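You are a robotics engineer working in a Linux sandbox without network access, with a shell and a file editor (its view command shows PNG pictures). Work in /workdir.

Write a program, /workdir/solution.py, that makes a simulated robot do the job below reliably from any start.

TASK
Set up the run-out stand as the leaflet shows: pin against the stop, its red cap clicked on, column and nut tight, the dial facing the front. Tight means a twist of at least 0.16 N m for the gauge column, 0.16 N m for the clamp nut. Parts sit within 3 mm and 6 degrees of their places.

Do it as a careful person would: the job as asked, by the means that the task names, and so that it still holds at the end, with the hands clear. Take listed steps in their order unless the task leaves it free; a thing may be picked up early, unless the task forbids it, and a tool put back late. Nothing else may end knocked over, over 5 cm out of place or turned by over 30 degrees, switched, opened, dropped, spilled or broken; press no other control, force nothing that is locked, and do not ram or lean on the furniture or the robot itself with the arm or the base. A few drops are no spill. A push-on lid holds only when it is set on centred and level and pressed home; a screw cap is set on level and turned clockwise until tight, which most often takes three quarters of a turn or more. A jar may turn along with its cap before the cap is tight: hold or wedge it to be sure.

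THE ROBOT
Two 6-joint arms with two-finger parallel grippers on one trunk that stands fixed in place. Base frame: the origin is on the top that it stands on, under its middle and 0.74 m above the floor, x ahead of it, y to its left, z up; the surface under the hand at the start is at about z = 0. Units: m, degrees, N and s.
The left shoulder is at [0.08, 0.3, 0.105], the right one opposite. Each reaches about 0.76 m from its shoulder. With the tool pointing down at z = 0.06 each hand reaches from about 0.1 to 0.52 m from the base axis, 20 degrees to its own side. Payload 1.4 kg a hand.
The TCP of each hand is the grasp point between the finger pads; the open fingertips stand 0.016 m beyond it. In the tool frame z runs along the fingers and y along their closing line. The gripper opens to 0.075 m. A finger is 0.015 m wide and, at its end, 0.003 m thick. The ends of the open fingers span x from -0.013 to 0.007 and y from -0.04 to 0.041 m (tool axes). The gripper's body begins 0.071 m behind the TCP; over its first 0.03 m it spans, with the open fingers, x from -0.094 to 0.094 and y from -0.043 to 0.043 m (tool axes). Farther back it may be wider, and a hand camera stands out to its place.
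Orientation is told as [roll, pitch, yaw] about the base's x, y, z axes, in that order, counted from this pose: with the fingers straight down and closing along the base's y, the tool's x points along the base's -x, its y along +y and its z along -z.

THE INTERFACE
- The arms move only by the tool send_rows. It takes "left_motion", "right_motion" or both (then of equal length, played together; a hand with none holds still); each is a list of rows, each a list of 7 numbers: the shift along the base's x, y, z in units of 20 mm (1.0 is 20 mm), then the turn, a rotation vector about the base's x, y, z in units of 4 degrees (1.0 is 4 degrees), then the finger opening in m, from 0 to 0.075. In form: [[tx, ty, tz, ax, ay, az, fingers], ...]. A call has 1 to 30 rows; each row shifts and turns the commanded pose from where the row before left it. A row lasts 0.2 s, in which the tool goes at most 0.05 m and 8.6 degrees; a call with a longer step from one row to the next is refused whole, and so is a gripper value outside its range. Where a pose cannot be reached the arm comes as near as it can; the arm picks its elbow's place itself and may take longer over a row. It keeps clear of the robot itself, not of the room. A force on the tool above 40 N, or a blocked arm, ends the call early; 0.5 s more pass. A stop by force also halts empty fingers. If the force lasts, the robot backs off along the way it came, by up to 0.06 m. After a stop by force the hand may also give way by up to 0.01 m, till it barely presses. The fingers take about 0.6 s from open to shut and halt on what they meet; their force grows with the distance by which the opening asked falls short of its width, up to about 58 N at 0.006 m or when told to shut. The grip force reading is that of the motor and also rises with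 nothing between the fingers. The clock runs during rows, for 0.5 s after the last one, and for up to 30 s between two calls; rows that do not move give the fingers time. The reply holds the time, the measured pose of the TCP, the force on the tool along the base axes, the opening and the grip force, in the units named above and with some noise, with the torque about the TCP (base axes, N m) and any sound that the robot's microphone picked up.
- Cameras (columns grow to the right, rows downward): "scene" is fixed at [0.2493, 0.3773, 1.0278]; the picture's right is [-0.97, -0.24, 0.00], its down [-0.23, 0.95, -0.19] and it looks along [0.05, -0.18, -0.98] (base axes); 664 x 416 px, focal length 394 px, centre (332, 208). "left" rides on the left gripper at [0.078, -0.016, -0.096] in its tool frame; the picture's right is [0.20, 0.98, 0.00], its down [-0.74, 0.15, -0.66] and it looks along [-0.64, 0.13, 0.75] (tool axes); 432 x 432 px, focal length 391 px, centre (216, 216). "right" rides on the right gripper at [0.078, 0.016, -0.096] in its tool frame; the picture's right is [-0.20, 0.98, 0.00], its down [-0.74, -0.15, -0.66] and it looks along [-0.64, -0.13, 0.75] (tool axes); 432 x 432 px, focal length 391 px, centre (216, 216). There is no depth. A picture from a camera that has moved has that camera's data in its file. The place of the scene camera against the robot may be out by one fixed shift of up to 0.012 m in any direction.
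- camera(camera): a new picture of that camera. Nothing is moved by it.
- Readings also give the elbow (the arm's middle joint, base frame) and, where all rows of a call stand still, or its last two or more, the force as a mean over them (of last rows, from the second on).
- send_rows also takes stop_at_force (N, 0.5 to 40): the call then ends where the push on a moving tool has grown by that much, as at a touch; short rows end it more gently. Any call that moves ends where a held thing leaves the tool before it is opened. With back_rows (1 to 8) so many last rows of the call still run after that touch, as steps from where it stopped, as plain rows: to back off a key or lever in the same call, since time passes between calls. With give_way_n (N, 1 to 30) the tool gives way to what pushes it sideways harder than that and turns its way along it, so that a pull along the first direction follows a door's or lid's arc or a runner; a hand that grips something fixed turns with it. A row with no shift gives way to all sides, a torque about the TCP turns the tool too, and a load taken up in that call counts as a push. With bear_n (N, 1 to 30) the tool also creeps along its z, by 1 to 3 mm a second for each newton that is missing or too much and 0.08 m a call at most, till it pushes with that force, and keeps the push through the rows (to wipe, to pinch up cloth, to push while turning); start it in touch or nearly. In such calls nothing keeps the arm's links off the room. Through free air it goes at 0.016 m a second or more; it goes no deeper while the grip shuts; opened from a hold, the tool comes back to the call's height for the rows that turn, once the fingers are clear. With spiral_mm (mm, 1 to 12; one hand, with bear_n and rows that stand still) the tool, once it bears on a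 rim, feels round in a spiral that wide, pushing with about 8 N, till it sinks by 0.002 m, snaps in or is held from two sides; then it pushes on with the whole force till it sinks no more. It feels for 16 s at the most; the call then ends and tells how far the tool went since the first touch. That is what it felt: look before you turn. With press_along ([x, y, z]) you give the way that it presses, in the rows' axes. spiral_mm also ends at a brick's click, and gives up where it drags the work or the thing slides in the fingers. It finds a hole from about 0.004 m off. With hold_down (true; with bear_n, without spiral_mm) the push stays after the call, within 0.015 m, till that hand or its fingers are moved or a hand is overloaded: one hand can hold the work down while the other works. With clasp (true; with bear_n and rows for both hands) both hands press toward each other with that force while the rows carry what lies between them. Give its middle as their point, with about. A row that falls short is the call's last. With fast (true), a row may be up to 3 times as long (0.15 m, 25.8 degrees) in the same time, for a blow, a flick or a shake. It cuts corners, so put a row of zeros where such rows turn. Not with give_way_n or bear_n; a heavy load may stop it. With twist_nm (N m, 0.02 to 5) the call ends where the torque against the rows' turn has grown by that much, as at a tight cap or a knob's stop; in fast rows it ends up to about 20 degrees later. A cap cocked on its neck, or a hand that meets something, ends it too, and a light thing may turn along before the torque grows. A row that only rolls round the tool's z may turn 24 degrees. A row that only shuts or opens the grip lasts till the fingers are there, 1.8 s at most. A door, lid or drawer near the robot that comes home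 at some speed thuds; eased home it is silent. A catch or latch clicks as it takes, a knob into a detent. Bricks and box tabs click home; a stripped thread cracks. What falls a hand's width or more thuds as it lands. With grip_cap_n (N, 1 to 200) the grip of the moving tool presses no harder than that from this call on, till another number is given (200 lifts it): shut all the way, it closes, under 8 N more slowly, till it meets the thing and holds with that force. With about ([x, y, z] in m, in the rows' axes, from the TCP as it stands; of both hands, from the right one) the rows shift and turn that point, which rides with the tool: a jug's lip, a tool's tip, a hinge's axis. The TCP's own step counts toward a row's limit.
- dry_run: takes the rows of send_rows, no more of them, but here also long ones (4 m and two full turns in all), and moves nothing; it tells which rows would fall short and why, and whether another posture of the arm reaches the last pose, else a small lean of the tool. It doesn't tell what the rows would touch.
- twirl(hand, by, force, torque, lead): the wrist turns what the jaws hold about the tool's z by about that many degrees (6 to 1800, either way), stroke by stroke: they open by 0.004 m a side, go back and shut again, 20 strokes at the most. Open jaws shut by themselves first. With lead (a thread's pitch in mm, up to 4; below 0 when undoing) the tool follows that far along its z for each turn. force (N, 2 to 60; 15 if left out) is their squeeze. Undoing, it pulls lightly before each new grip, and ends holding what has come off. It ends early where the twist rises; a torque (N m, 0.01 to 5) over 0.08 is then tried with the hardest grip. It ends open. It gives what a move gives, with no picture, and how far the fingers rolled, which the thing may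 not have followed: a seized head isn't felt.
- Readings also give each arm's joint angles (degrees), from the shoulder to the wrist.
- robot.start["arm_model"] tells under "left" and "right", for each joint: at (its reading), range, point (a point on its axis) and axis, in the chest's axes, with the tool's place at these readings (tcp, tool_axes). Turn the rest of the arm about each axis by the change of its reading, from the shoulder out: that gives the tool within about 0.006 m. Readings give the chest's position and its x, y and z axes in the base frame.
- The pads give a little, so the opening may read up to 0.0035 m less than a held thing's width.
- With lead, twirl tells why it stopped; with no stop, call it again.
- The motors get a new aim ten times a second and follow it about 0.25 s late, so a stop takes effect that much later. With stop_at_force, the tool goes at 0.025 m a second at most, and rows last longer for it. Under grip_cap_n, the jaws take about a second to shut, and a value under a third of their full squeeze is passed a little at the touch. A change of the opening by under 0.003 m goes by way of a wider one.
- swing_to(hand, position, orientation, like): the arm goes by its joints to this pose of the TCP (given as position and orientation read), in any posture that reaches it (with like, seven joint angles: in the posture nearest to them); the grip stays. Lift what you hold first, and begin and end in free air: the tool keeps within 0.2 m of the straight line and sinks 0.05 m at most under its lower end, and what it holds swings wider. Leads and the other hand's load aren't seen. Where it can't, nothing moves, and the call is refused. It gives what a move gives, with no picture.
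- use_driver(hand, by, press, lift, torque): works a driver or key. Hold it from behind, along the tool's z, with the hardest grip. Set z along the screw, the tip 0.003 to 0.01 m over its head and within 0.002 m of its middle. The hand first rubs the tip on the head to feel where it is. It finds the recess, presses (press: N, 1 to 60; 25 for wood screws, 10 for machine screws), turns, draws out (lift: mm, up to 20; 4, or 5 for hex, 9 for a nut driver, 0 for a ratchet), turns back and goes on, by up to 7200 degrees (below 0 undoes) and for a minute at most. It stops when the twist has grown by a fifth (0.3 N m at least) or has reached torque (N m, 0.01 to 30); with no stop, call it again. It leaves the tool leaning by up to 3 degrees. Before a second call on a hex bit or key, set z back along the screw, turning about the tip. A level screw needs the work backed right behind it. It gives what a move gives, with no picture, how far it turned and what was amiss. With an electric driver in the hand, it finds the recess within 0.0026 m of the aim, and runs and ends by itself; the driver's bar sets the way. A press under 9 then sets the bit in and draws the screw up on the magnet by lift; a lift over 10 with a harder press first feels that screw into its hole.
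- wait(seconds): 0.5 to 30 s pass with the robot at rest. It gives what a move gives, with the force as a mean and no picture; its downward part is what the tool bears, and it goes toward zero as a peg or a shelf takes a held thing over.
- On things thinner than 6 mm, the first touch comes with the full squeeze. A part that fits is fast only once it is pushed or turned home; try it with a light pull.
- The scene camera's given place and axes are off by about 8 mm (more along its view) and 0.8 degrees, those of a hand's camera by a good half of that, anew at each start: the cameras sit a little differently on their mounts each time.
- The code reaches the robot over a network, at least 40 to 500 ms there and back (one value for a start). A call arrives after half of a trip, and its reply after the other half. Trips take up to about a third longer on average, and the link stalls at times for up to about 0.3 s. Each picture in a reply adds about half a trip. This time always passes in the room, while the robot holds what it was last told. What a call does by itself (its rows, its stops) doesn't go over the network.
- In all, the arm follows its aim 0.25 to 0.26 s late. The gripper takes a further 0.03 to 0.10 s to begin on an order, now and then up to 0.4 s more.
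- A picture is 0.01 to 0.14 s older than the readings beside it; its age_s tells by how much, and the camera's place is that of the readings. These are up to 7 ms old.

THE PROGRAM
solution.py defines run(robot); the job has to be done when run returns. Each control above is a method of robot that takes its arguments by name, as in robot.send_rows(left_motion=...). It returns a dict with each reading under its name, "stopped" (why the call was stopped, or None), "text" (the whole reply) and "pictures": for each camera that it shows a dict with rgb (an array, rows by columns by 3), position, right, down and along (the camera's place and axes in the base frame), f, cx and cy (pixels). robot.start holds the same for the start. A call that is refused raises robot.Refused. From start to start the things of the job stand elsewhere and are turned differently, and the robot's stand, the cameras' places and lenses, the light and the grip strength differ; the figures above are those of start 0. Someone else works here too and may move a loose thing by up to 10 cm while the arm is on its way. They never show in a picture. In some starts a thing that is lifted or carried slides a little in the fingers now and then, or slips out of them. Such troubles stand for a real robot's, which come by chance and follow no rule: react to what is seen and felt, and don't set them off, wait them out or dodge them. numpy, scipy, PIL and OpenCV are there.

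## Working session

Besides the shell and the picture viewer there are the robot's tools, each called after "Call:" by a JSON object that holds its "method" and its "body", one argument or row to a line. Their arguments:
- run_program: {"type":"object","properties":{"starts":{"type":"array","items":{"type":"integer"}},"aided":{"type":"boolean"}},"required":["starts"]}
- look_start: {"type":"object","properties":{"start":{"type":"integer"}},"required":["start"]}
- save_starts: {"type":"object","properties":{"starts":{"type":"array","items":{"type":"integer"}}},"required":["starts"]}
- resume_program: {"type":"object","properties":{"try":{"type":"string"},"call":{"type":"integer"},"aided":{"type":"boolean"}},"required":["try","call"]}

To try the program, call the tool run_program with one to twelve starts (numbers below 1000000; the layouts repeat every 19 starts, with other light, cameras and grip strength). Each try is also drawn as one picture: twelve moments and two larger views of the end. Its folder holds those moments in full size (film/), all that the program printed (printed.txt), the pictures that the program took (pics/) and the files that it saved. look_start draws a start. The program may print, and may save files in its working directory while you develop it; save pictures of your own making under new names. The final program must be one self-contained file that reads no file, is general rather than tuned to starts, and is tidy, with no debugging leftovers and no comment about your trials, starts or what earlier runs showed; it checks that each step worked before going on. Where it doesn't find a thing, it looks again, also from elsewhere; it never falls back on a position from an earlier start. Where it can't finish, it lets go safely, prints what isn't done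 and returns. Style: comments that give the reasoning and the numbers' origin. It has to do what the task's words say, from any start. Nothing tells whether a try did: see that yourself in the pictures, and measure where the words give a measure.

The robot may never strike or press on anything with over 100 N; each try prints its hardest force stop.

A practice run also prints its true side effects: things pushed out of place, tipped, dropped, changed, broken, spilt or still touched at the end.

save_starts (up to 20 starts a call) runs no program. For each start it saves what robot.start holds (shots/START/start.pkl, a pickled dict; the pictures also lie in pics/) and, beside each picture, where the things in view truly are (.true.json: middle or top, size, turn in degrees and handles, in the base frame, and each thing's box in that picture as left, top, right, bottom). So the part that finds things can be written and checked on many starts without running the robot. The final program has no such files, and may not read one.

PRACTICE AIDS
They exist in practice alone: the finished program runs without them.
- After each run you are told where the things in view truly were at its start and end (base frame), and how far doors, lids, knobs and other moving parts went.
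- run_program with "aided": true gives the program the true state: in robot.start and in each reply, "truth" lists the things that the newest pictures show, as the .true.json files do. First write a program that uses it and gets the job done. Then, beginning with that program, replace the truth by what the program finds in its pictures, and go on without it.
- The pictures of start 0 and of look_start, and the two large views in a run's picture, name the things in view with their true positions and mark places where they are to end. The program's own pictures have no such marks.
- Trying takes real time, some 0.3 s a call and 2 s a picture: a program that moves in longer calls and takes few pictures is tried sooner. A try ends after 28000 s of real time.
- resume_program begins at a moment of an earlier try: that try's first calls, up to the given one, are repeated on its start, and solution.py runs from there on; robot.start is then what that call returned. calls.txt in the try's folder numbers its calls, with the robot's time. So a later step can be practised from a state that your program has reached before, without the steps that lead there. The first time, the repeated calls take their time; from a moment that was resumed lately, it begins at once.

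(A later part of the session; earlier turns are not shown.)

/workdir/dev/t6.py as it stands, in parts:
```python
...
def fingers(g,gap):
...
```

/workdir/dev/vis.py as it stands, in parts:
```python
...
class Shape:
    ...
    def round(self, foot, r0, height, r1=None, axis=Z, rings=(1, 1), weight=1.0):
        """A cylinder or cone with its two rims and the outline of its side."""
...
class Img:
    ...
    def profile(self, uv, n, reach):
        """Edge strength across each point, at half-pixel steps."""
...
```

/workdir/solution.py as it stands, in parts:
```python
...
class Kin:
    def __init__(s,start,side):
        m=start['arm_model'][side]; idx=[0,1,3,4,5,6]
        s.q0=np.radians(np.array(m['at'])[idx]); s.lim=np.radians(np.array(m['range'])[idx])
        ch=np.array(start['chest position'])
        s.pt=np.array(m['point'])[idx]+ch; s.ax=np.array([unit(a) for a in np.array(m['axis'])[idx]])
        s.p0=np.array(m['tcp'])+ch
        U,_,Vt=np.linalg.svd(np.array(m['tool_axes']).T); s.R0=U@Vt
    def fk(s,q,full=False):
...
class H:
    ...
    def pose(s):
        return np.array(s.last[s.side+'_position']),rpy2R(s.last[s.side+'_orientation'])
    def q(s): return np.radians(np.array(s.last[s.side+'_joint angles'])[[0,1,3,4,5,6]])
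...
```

View /workdir/tmp/a.png

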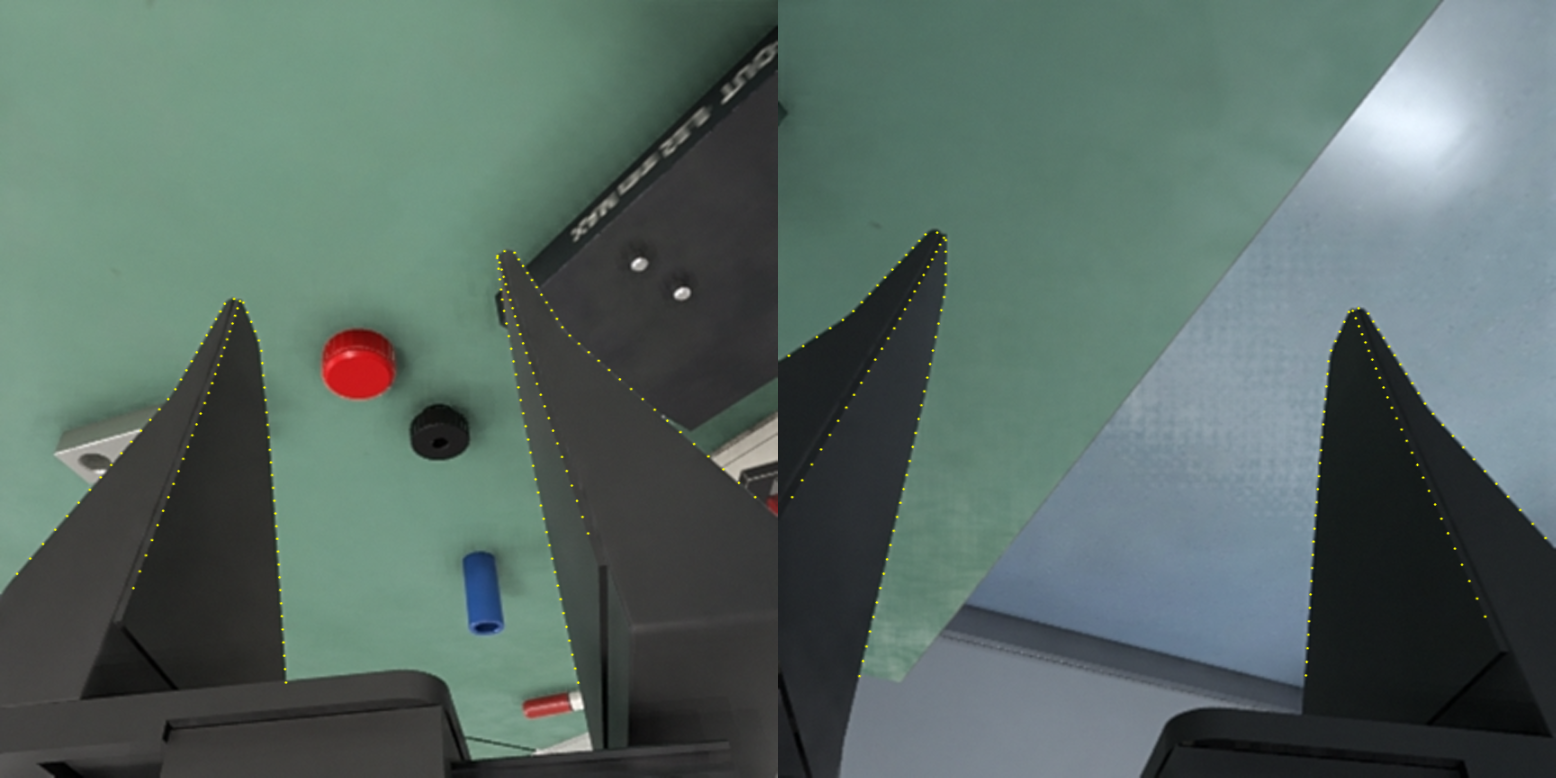

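```bash
mkdir -p /workdir/src; cd /workdir/src; cat > a_geometry.py <<'E'
import itertools
from collections import namedtuple

import cv2
import numpy as np
from scipy.spatial import ConvexHull
from scipy.spatial.transform import Rotation

MM = 0.001
DEG = np.pi / 180
X, Y, Z = np.eye(3)
DOWN = np.diag([-1.0, 1.0, -1.0])       # the tool's axes at orientation [0, 0, 0]


class Setback(Exception):
    """A step did not go as planned; the text says what was seen or felt."""


# ---------------------------------------------------------------- poses

def unit(v):
    v = np.asarray(v, float)
    return v / np.linalg.norm(v, axis=-1, keepdims=True)


def turn(vector):
    return cv2.Rodrigues(np.array(vector, float))[0]


def rotvec(R):
    return Rotation.from_matrix(R).as_rotvec()


def about(axis, degrees):
    return turn(degrees * DEG * np.asarray(axis))


def frame(R=None, p=(0, 0, 0)):
    T = np.eye(4)
    T[:3, 3] = p
    if R is not None:
        T[:3, :3] = R
    return T


def at(x=0, y=0, z=0, R=None):
    """A pose given in millimetres."""
    return frame(R, np.array([x, y, z]) * MM)


def inv(T):
    return frame(T[:3, :3].T, -T[:3, :3].T @ T[:3, 3])


def apply(T, points):
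    return np.asarray(points, float) @ T[:3, :3].T + T[:3, 3]


def shifted(T, shift):
    """One pose or a stack of them, moved along the outer axes."""
    T = T.copy()
    T[..., :3, 3] += shift
    return T


def nudge(T, step):
    """T after a shift and a turn (six numbers) in its own axes."""
    return T @ frame(turn(step[3:]), step[:3])


def offset(A, B):
    """The six numbers that nudge A into B."""
    D = inv(A) @ B
    return np.r_[D[:3, 3], rotvec(D[:3, :3])]


def between(A, B, share):
    return nudge(A, share * offset(A, B))


def angle(a, b):
    """Between two unit vectors, in degrees."""
    return np.arccos(np.clip(a @ b, -1, 1)) / DEG


def bearing(v):
    return np.arctan2(v[1], v[0]) / DEG


def doubt(mm, degrees):
    """The covariance of a nudge, from standard deviations."""
    return np.diag(np.r_[np.broadcast_to(mm, 3) * MM, np.broadcast_to(degrees, 3) * DEG] ** 2)


def in_axes(covariance, R):
    """The same covariance for a body whose axes are the columns of R."""
    both = np.kron(np.eye(2), R)
    return both.T @ covariance @ both


def carried(T):
    """What a nudge of a frame does to a body that lies at T in it, in the body's axes."""
    R = T[:3, :3]
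    return np.block([[R.T, (np.cross(np.eye(3), T[:3, 3]) @ R).T], [np.zeros((3, 3)), R.T]])


# ---------------------------------------------------------------- shapes

class Shape:
    """The edges that a camera can see of a body, and the convex solids that it fills.

    It is built in millimetres and kept in metres.
    """
    PLANES = 14         # enough for a twelve-sided stand-in for a cylinder

    def __init__(self, spacing=1.5):
        self.spacing = spacing
        self.edges = np.zeros((0, 10))      # point, tangent, the point that must be in view, weight
        self.sides = np.zeros((0, 9))       # of round bodies: axis point, axis, radius, slope, weight
        self.solids = np.zeros((0, self.PLANES, 4))
        self.corners = []

    def _add_edge(self, points, tangents, lift, weight):
        rows = np.c_[points * MM, tangents, (points + lift) * MM, np.full(len(points), weight)]
        self.edges = np.r_[self.edges, rows]
        return self

    def line(self, a, b, lift=(0, 0, 0), weight=1.0):
        a, b = np.array(a, float), np.array(b, float)
        n = max(1, round(np.linalg.norm(b - a) / self.spacing))
        points = a + np.outer((np.arange(n) + 0.5) / n, b - a)
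        return self._add_edge(points, np.tile(unit(b - a), (n, 1)), lift, weight)

    def loop(self, points, lift=(0, 0, 0), weight=1.0):
        for a, b in zip(points, np.roll(points, -1, 0)):
            self.line(a, b, lift, weight)
        return self

    @staticmethod
    def _spokes(axis, n):
        u = unit(np.cross(axis, [0.6, 0.48, 0.64]))
        a = np.arange(n)[:, None] * 2 * np.pi / n
        return np.cos(a) * u + np.sin(a) * np.cross(axis, u)

    def ring(self, centre, radius, axis=Z, sunk=0.0, weight=1.0):
        """A circle; sunk is its depth below the face, as at the foot of a hole's chamfer."""
        spokes = self._spokes(axis, max(16, round(2 * np.pi * radius / self.spacing)))
        return self._add_edge(centre + radius * spokes, np.cross(axis, spokes), sunk * axis, weight)

    def solid(self, points):
        points = np.asarray(points, float) * MM
        planes = np.unique(ConvexHull(points).equations.round(6), axis=0)
        self.solids = np.r_[self.solids, planes[None, np.arange(self.PLANES) % len(planes)]]
        self.corners.append(points)
        return self

    def block(self, low, high):
        return self.solid(list(itertools.product(*zip(low, high))))

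    def prism(self, outline, along):
        """The edges of an outline drawn out along a vector."""
        near = np.asarray(outline, float)
        for point in near:
            self.line(point, point + along)
        return self.loop(near).loop(near + along)

    def box(self, low, high):
        (x0, y0, z0), (x1, y1, z1) = low, high
        self.prism([(x0, y0, z0), (x1, y0, z0), (x1, y1, z0), (x0, y1, z0)], (0, 0, z1 - z0))
        return self.block(low, high)

    def lathe(self, profile, origin=(0, 0, 0), axis=Z, weight=1.0):
        """A round body from (radius, height, weight of the rim there) along its side."""
        origin = np.asarray(origin, float)
        for radius, height, rim in profile:
            if rim:
                self.ring(origin + height * axis, radius, axis, weight=rim * weight)
        for (r0, h0, _), (r1, h1, _) in zip(profile, profile[1:]):
            if h1 - h0 < 0.5:
                continue
            n = max(1, round((h1 - h0) / self.spacing))
            s = (np.arange(n) + 0.5) / n
            centres = origin + np.outer(h0 + s * (h1 - h0), axis)
            self.sides = np.r_[self.sides, np.c_[centres * MM, np.tile(axis, (n, 1)), (r0 + s * (r1 - r0)) * MM,
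                                                 np.tile([(r1 - r0) / (h1 - h0), weight], (n, 1))]]
            spokes = self._spokes(axis, 12)
            self.solid(np.r_[origin + h0 * axis + r0 * spokes, origin + h1 * axis + r1 * spokes])
        return self

    def join(self, other, T):
        """Take in another shape that lies at T."""
        R, e, s = T[:3, :3].T, other.edges, other.sides
        self.edges = np.r_[self.edges, np.c_[apply(T, e[:, :3]), e[:, 3:6] @ R, apply(T, e[:, 6:9]), e[:, 9]]]
        self.sides = np.r_[self.sides, np.c_[apply(T, s[:, :3]), s[:, 3:6] @ R, s[:, 6:]]]
        self.solids = np.r_[self.solids, other.solids @ inv(T)]
        self.corners = self.corners + [apply(T, c) for c in other.corners]
        return self

    def distance(self, points):
        """From each point to the nearest solid; a little too small off the corners."""
        return (np.tensordot(points, self.solids[..., :3], (-1, -1)) + self.solids[..., 3]).max(-1).min(-1)

    def hides(self, points, eye, grow=-0.2 * MM):
        """Which of the points lie behind a solid, seen from the eye."""
        normals, offsets = self.solids[..., :3], self.solids[..., 3] - grow
        start, end = np.tensordot(points, normals, (-1, -1)) + offsets, normals @ eye + offsets
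        with np.errstate(divide='ignore', invalid='ignore'):
            t = start / (start - end)
        enter = np.where(start > 0, np.where(end < 0, t, 2.0), 0.0).max(2)
        leave = np.where((end > 0) & (start <= 0), t, 1.0).min(2)
        return (enter < leave).any(1)

    def outline(self, eye):
        """Points, tangents and weights of the edges that are seen from the eye."""
        centre, axis = self.sides[:, :3], self.sides[:, 3:6]
        radius, slope, weight = self.sides[:, 6:].T[:, :, None]
        up = ((eye - centre) * axis).sum(1, keepdims=True)
        out = eye - centre - up * axis
        cos = (radius + slope * up) / np.linalg.norm(out, axis=1, keepdims=True)
        rows = [self.edges]
        for sin in np.sqrt(np.maximum(0, 1 - cos ** 2)) * [[[-1]], [[1]]]:
            spoke = cos * unit(out) + sin * np.cross(axis, unit(out))
            points = centre + radius * spoke
            rows.append(np.c_[points, unit(axis + slope * spoke), points, weight][abs(cos[:, 0]) < 1])
        rows = np.concatenate(rows)
        rows = rows[~self.hides(rows[:, 6:9], eye)]
        return rows[:, :3], rows[:, 3:6], rows[:, 9]

E
cat > c_arm.py <<'E'

# ---------------------------------------------------------------- the arm and its errors

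def read_pose(reply, side):
    R = Rotation.from_euler('xyz', reply[side + '_orientation'], degrees=True).as_matrix()
    return frame(R @ DOWN, reply[side + '_position'])


class Arm:
    """A turn about z, three hinges about y, then x and z through the wrist point.

    Lengths and limits come from arm_model. Angles count from the arm standing straight up.
    """

    def __init__(self, start, side):
        model, real = start['arm_model'][side], [0, 1, 3, 4, 5, 6]     # the third joint is a blank
        chest = np.array(start['chest position'])
        point, axis = np.array(model['point'])[real] + chest, unit(np.array(model['axis'])[real])
        tool = frame(Rotation.from_matrix(np.array(model['tool_axes']).T).as_matrix(), model['tcp'] + chest)
        wrist = point[5] + axis[5] * (axis[5] @ (point[4] - point[5]))
        self.foot = np.r_[point[0, :2], 0.0]
        self.shoulder = np.array([np.linalg.norm((point[1] - self.foot)[:2]), point[1, 2]])
        self.links = np.linalg.norm(np.diff(np.r_[point[1:4], [wrist]], axis=0), axis=1)
        self.wrist = apply(inv(tool), wrist)
        q = self.solve(tool)
        sign = np.sign((self.chain(q)[1] * axis).sum(1))
        travel = DEG * (np.array(model['range'])[real] - np.array(model['at'])[real, None])
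        self.limits = np.sort(q[:, None] + sign[:, None] * travel, axis=1)

    def chain(self, q):
        """The tool's pose, the joints' axes and a point on each, for one posture or a stack."""
        c, s = np.cos(q)[..., None], np.sin(q)[..., None]
        ahead = c[..., 0, :] * X + s[..., 0, :] * Y
        left = np.cross(Z, ahead)
        points = [self.foot + 0 * ahead, self.foot + self.shoulder[0] * ahead + self.shoulder[1] * Z]
        for i, length in enumerate(self.links):
            pitch = q[..., 1:i + 2].sum(-1)[..., None]
            along = np.sin(pitch) * ahead + np.cos(pitch) * Z
            points.append(points[-1] + length * along)
        x = np.cross(left, along)
        y, z = c[..., 4, :] * left + s[..., 4, :] * along, c[..., 4, :] * along - s[..., 4, :] * left
        T = np.zeros(q.shape[:-1] + (4, 4)) + np.eye(4)
        T[..., :3, :3] = np.stack([c[..., 5, :] * x + s[..., 5, :] * y, c[..., 5, :] * y - s[..., 5, :] * x, z], -1)
        T[..., :3, 3] = points[-1] - T[..., :3, :3] @ self.wrist
        return T, np.stack([Z + 0 * z, left, left, left, x, z], -2), np.stack(points + points[-1:], -2)

    def solve(self, T):
        """The joint angles for one pose or a stack; NaN beyond the arm's length."""
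        R = T[..., :3, :3]
        w = T[..., :3, 3] + R @ self.wrist - self.foot
        heading = np.arctan2(w[..., 1], w[..., 0])
        c, s = np.cos(heading)[..., None], np.sin(heading)[..., None]
        ahead, left = c * R[..., 0, :] + s * R[..., 1, :], c * R[..., 1, :] - s * R[..., 0, :]
        pitch = np.arctan2(ahead[..., 2], R[..., 2, 2]) % (2 * np.pi)
        a, b, drop = self.links
        r = np.hypot(w[..., 0], w[..., 1]) - self.shoulder[0] - drop * np.sin(pitch)
        z = w[..., 2] - self.shoulder[1] - drop * np.cos(pitch)
        with np.errstate(invalid='ignore'):
            elbow = np.arccos((r * r + z * z - a * a - b * b) / (2 * a * b))
        lift = np.arctan2(r, z) - np.arctan2(b * np.sin(elbow), a + b * np.cos(elbow))
        side, roll = -np.arcsin(np.clip(left[..., 2], -1, 1)), np.arctan2(left[..., 0], left[..., 1])
        return np.stack([heading, lift, elbow, pitch - lift - elbow, side, roll], -1)

    def margin(self, q):
        """Degrees to the nearest joint limit; an elbow within 10 degrees of straight counts as one."""
        room = np.minimum(q - self.limits[:, 0], self.limits[:, 1] - q).min(-1)
        return np.nan_to_num(np.minimum(room, q[..., 2] - 10 * DEG) / DEG, nan=-99)


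class Survey:
    """Least squares over all sightings, for the arm's errors and the things' places together.

    The errors are an offset of each joint, a sag of the three hinges that grows with the
    lever of what hangs on them, and the camera's seat on the hand.
    """
    PLAY = 0.12 * DEG       # what stays unexplained in each joint from one posture to the next
    USUAL = DEG * np.array([0, 0, 0, 0, 0, 0, 0.45, 1.5, 1.5])
    # An offset of the first joint would only turn the whole map, so it is held at zero.
    SPREAD = DEG * np.array([0.01, 0.7, 0.7, 3, 3, 3, 0.5, 0.7, 0.7])

    def __init__(self, arm, mount):
        self.arm, self.mount = arm, mount
        self.errors = self.USUAL.copy()
        self.mount_prior = (mount, doubt(4, 0.4))
        self.poses, self.priors, self.sightings = {}, {}, []
        self.adjust(1)

    @staticmethod
    def effect(q):
        """How the nine error terms enter the six joints."""
        reach = np.sin(np.cumsum(q[..., 1:4], -1)) * [1.0, 0.63, 0.3]      # each link's share of the load
        lever = np.cumsum(reach[..., ::-1], -1)[..., ::-1] - [1.0, 0.6, 0]   # counted from mid-table
        E = np.zeros(q.shape + (9,))
        E[..., range(6), range(6)] = 1
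        E[..., [1, 2, 3], [6, 7, 8]] = lever
        return E

    def true_joints(self, q):
        return q + self.effect(q) @ self.errors

    def motor_joints(self, T):
        """The readings at which the tool truly is at T."""
        true = q = self.arm.solve(T)
        for _ in range(2):
            q = true - self.effect(q) @ self.errors
        return q

    def tool(self, q):
        return self.arm.chain(self.true_joints(q))[0]

    def camera(self, q):
        return self.tool(q) @ self.mount

    def _linearise(self, q, pose):
        """The pose in the camera's frame, and how it changes with the errors and with play."""
        tool, axes, points = self.arm.chain(self.true_joints(q))
        R, seen = pose[:3, :3], inv(tool @ self.mount) @ pose
        joints = -np.c_[np.cross(axes, pose[:3, 3] - points) @ R, axes @ R].T
        play = joints @ joints.T * self.PLAY ** 2 + doubt(0.2, 0.15)
        return seen, np.c_[joints @ self.effect(q), -carried(seen)], play

    def _columns(self, key):
        return np.r_[:15, 15 + 6 * list(self.poses).index(key) + np.arange(6)]

    def expect(self, q, key):
        """Where the camera should see a thing, with the covariance of that."""
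        seen, J, play = self._linearise(q, self.poses[key])
        J, columns = np.c_[J, np.eye(6)], self._columns(key)
        return seen, J @ self.covariance[np.ix_(columns, columns)] @ J.T + play

    def view_doubt(self, q, pose):
        """The covariance that the arm's errors alone give to the sight of a pose."""
        _, J, play = self._linearise(q, pose)
        return J @ self.covariance[:15, :15] @ J.T + play

    def place(self, key, pose, covariance):
        self.poses[key], self.priors[key] = pose, (pose, covariance)
        self.adjust(1)

    def add(self, key, q, match):
        soften = np.linalg.inv(np.eye(6) + match.H @ self._linearise(q, self.poses[key])[2])
        self.sightings.append((key, q, match.pose, soften @ match.H, soften @ match.b))
        self.adjust(2)

    def adjust(self, rounds):
        size = 15 + 6 * len(self.poses)
        for _ in range(rounds):
            A, g = np.zeros((size, size)), np.zeros(size)
            A[:9, :9], g[:9] = np.diag(self.SPREAD ** -2), (self.USUAL - self.errors) / self.SPREAD ** 2
            bodies = [(self.mount, self.mount_prior)] + [(self.poses[k], self.priors[k]) for k in self.poses]
            for i, (now, (mean, covariance)) in enumerate(bodies):
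                block = slice(9 + 6 * i, 15 + 6 * i)
                A[block, block] = np.linalg.inv(covariance)
                g[block] = A[block, block] @ offset(now, mean)
            for key, q, seen, H, b in self.sightings:
                expected, J, _ = self._linearise(q, self.poses[key])
                J, columns, miss = np.c_[J, np.eye(6)], self._columns(key), offset(expected, seen)
                trust = 1 / np.sqrt(1 + miss @ H @ miss / 12)       # a wrong match must not drag the rest along
                A[np.ix_(columns, columns)] += trust * J.T @ H @ J
                g[columns] += trust * J.T @ (b + H @ miss)
            self.covariance = np.linalg.inv(A)
            step = self.covariance @ g
            self.errors = self.errors + step[:9]
            self.mount = nudge(self.mount, step[9:15])
            for key in self.poses:
                self.poses[key] = nudge(self.poses[key], step[self._columns(key)[15:]])

E
cat > d_view.py <<'E'

# ---------------------------------------------------------------- pictures

# pose: in the camera's frame; score: the share of the visible edge that was found;
# length: the weight of that visible edge; H, b: the normal equations of a further nudge.
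Match = namedtuple('Match', 'pose score length H b')


class View:
    """One picture of a hand camera, with the joint readings and the opening that go with it."""
    RAIL_ROW = 380      # below this row the gripper's own rail fills the picture
    FAINT = 0.04        # an edge of this contrast per pixel counts half

    def __init__(self, picture, q, gap):
        self.q, self.gap, self.rgb = q, gap, picture['rgb']
        self.f, self.centre = picture['f'], np.array([picture['cx'], picture['cy']]) - 0.5
        self.size = np.array([self.rgb.shape[1], self.RAIL_ROW])
        self.tone = cv2.GaussianBlur(self.rgb.astype(np.float32), (0, 0), 0.7)
        self.hand = Shape()
        # Edge directions as doubled angles, so that light-to-dark and dark-to-light agree.
        gx, gy = (self._contrast(cv2.Sobel(self.tone, -1, *d) / 8) for d in ((1, 0), (0, 1)))
        xx, yy, xy = (gx * gx).sum(2), (gy * gy).sum(2), (gx * gy).sum(2)
        faint = (self.FAINT * (self.tone.mean(2) + 25)) ** 2
        self.field = (np.dstack([xx - yy, 2 * xy]) / (xx + yy + faint)[..., None]).astype(np.float32)
        self.field[self.RAIL_ROW:] = 0

    @staticmethod
    def _contrast(change):
        """Brightness and colour changes side by side; colour counts double, as shadows have none."""
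        grey = change.mean(-1, keepdims=True)
        return np.concatenate([grey, (change - grey) * (2 / 3 ** 0.5)], -1)

    def pixels(self, points):
        return self.f * points[..., :2] / points[..., 2:] + self.centre

    def rays(self, pixels):
        return np.concatenate([(pixels - self.centre) / self.f, np.ones(pixels.shape[:-1] + (1,))], -1)

    def cover(self, shape, pose):
        """A mask of the pixels that a shape's solids fill."""
        mask = np.zeros(self.rgb.shape[:2], np.uint8)
        for corners in shape.corners:
            points = apply(pose, corners)
            if points[:, 2].min() > 0.005:
                cv2.fillConvexPoly(mask, cv2.convexHull(self.pixels(points).round().astype(np.int32)), 1)
        return mask

    def set_hand(self, mount):
        """From now on the fingers hide things, and their own outline is no evidence."""
        self.hand = Shape().join(fingers(self.gap), inv(mount))
        self.on_hand = self.cover(self.hand, np.eye(4))
        self.field[cv2.morphologyEx(self.on_hand, cv2.MORPH_GRADIENT, np.ones((7, 7))) > 0] = 0

    def trace(self, shape, pose, others=None):
        """The visible edge of a shape: points on it, their normals in the picture, their weights."""
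        points, tangents, weights = shape.outline(inv(pose)[:3, 3])
        seen, along = apply(pose, points), tangents @ pose[:3, :3].T
        along = along[:, :2] - seen[:, :2] / seen[:, 2:] * along[:, 2:]
        length, uv = np.linalg.norm(along, axis=1), self.pixels(seen)
        ok = (seen[:, 2] > 0.02) & (uv > 3).all(1) & (uv < self.size - 4).all(1) & (length > 0.2)
        if len(self.hand.solids):
            ok[ok] = ~self.hand.hides(seen[ok], np.zeros(3), 1.2 * MM)
        if others is not None and len(others.solids):
            ok[ok] = ~others.hides(seen[ok], np.zeros(3), 0.3 * MM)
        normals = along[ok, ::-1] * [1, -1] / length[ok, None]
        return points[ok], normals, weights[ok] * np.minimum(1, length[ok])

    def _motion(self, pose, points):
        """The pixels of a shape's points, and how they move with a nudge (n x 2 x 6)."""
        seen = apply(pose, points)
        g = np.concatenate([np.tile(np.eye(2), (len(seen), 1, 1)), -seen[:, :2, None] / seen[:, 2:, None]], 2)
        g = g * (self.f / seen[:, 2:, None]) @ pose[:3, :3]
        return self.pixels(seen), np.concatenate([g, np.cross(points[:, None], g)], 2)

    def _edges_near(self, uv, normals, reach):
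        """The three strongest edges across each point: their offsets in pixels and their strength."""
        steps = np.arange(-reach - 1, reach + 1.1, 0.5)
        tone = 0
        for aside in (-1.5, 0, 1.5):
            where = (uv + aside * normals[:, ::-1] * [1, -1])[:, None] + steps[:, None] * normals[:, None]
            tone = tone + cv2.remap(self.tone, where.astype(np.float32), None, cv2.INTER_LINEAR,
                                    borderMode=cv2.BORDER_REPLICATE) / 3
        slope = np.linalg.norm(self._contrast(tone[:, 2:] - tone[:, :-2]), axis=2)
        a, b, c = slope[:, :-2], slope[:, 1:-1], slope[:, 2:]
        peak = np.where((b >= a) & (b > c), b / (tone[:, 2:-2].mean(2) + 25), 0)
        where = steps[2:-2] + 0.25 * (a - c) / np.minimum(a - 2 * b + c, -1e-6)
        best = np.argsort(-peak, 1)[:, :3]
        peak, where = np.take_along_axis(peak, best, 1), np.take_along_axis(where, best, 1)
        return np.where(peak > 0, where, 99.0), peak ** 2 / (peak ** 2 + self.FAINT ** 2)

    def pull(self, pose, trace, reach):
        """How the edges within reach (pixels) pull on a traced shape."""
        points, normals, weights = trace
        uv, motion = self._motion(pose, points)
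        where, strength = self._edges_near(uv, normals, np.ceil(reach))
        like = strength * np.exp(-0.5 * (where / (0.45 * reach)) ** 2)
        share = like / (like.sum(1, keepdims=True) + 0.1)       # the 0.1 stands for "none of these"
        J = np.einsum('ni,nij->nj', normals, motion)
        found = (strength * np.exp(-0.5 * (where / 1.2) ** 2)).max(1)
        return Match(pose, found @ weights / weights.sum(), weights.sum(),
                     (J.T * (share.sum(1) * weights)) @ J, J.T @ ((share * where).sum(1) * weights))

    def _starts(self, pose, trace, covariance, count):
        """The best places for a trace on a grid over the three widest directions of doubt."""
        points, normals, weights = (a[::1 + len(a) // 200] for a in trace)
        uv, motion = self._motion(pose, points)
        root = np.linalg.cholesky(covariance)
        across = np.einsum('ni,nij->nj', normals, motion) @ root
        power, directions = np.linalg.eigh(across.T @ across / len(uv))
        sigmas = np.sqrt(np.maximum(power[-3:], 1e-9))      # pixels that one standard deviation moves the edge
        halves = np.minimum((2.7 * sigmas / 1.2).round(), [6, 15, 22]).astype(int)
        grid = np.stack(np.meshgrid(*(np.arange(-n, n + 1) * 2.7 / max(n, 1) for n in halves)), -1).reshape(-1, 3)
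        grid = grid[(grid ** 2).sum(1) < 3 ** 2]
        steps = grid @ (root @ directions[:, -3:]).T
        field = cv2.GaussianBlur(self.field, (0, 0), max(1.0, 1.5 * sigmas[2] / 22))
        where = (uv + np.tensordot(steps, motion, (1, 2))).astype(np.float32)
        doubled = np.c_[normals[:, 0] ** 2 - normals[:, 1] ** 2, 2 * normals[:, 0] * normals[:, 1]]
        scores = (cv2.remap(field, where, None, cv2.INTER_LINEAR) * doubled).sum(2) @ weights / weights.sum()
        scores -= 0.004 * (grid ** 2).sum(1)
        starts = []
        while len(starts) < count and scores.max() > -1:
            best = scores.argmax()
            starts.append(nudge(pose, steps[best]))
            scores[np.linalg.norm((grid - grid[best]) * sigmas, axis=1) < 3] = -2
        return starts

    def match(self, shape, expected, covariance, others=None, tries=3):
        """Fit a shape that is expected at a pose; None if too little of it is in view."""
        trace = self.trace(shape, expected, others)
        if len(trace[0]) < 12:
            return None
        weight, best, best_value = np.linalg.inv(covariance), None, -np.inf
        for pose in self._starts(expected, trace, covariance, tries):
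            for reaches in ((5, 4, 3), (3, 2, 2, 2)):
                trace = self.trace(shape, pose, others)
                if len(trace[0]) < 12:
                    break
                for reach in reaches:
                    fit = self.pull(pose, trace, reach)
                    pose = nudge(pose, np.linalg.solve(fit.H + weight, fit.b + weight @ offset(pose, expected)))
            else:
                fit, away = self.pull(pose, trace, 2), offset(expected, pose)
                value = fit.score - 0.003 * away @ weight @ away
                if value > best_value:
                    best, best_value = fit, value
        return best

E
```

```text
(no output)
```

```bash
cd /workdir; ls; ls src dev tmp runs; wc -l src/*.py dev/*.py
```

```text
dev
pics
runs
shots
solution.py
src
start0
tmp
dev:
arm.py
ba.py
basefit.py
explore_head.py
fing0.py
kin.py
mont.py
t1.py
t2.py
t3.py
t4.py
t5.py
t6.py
vis.py

runs:
002_start8
003_start8
004_start8
005_start11
006_start4
007_start4
008_start1
008_start15
008_start9
009_start1

src:
a_geometry.py
c_arm.py
d_view.py

tmp:
008_start15_fit.pkl
008_start1_fit.pkl
008_start9_fit.pkl
a.png
b.png
gbase.pkl
mounts.pkl
obs.pkl
sc0.png
sc1.png
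sc2.png
sc3.png
  228 src/a_geometry.py
  167 src/c_arm.py
  147 src/d_view.py
  131 dev/arm.py
   33 dev/ba.py
   55 dev/basefit.py
   38 dev/explore_head.py
   10 dev/fing0.py
   36 dev/kin.py
   17 dev/mont.py
   13 dev/t1.py
   19 dev/t2.py
   47 dev/t3.py
   27 dev/t4.py
   23 dev/t5.py
   28 dev/t6.py
  230 dev/vis.py
 1249 total
```

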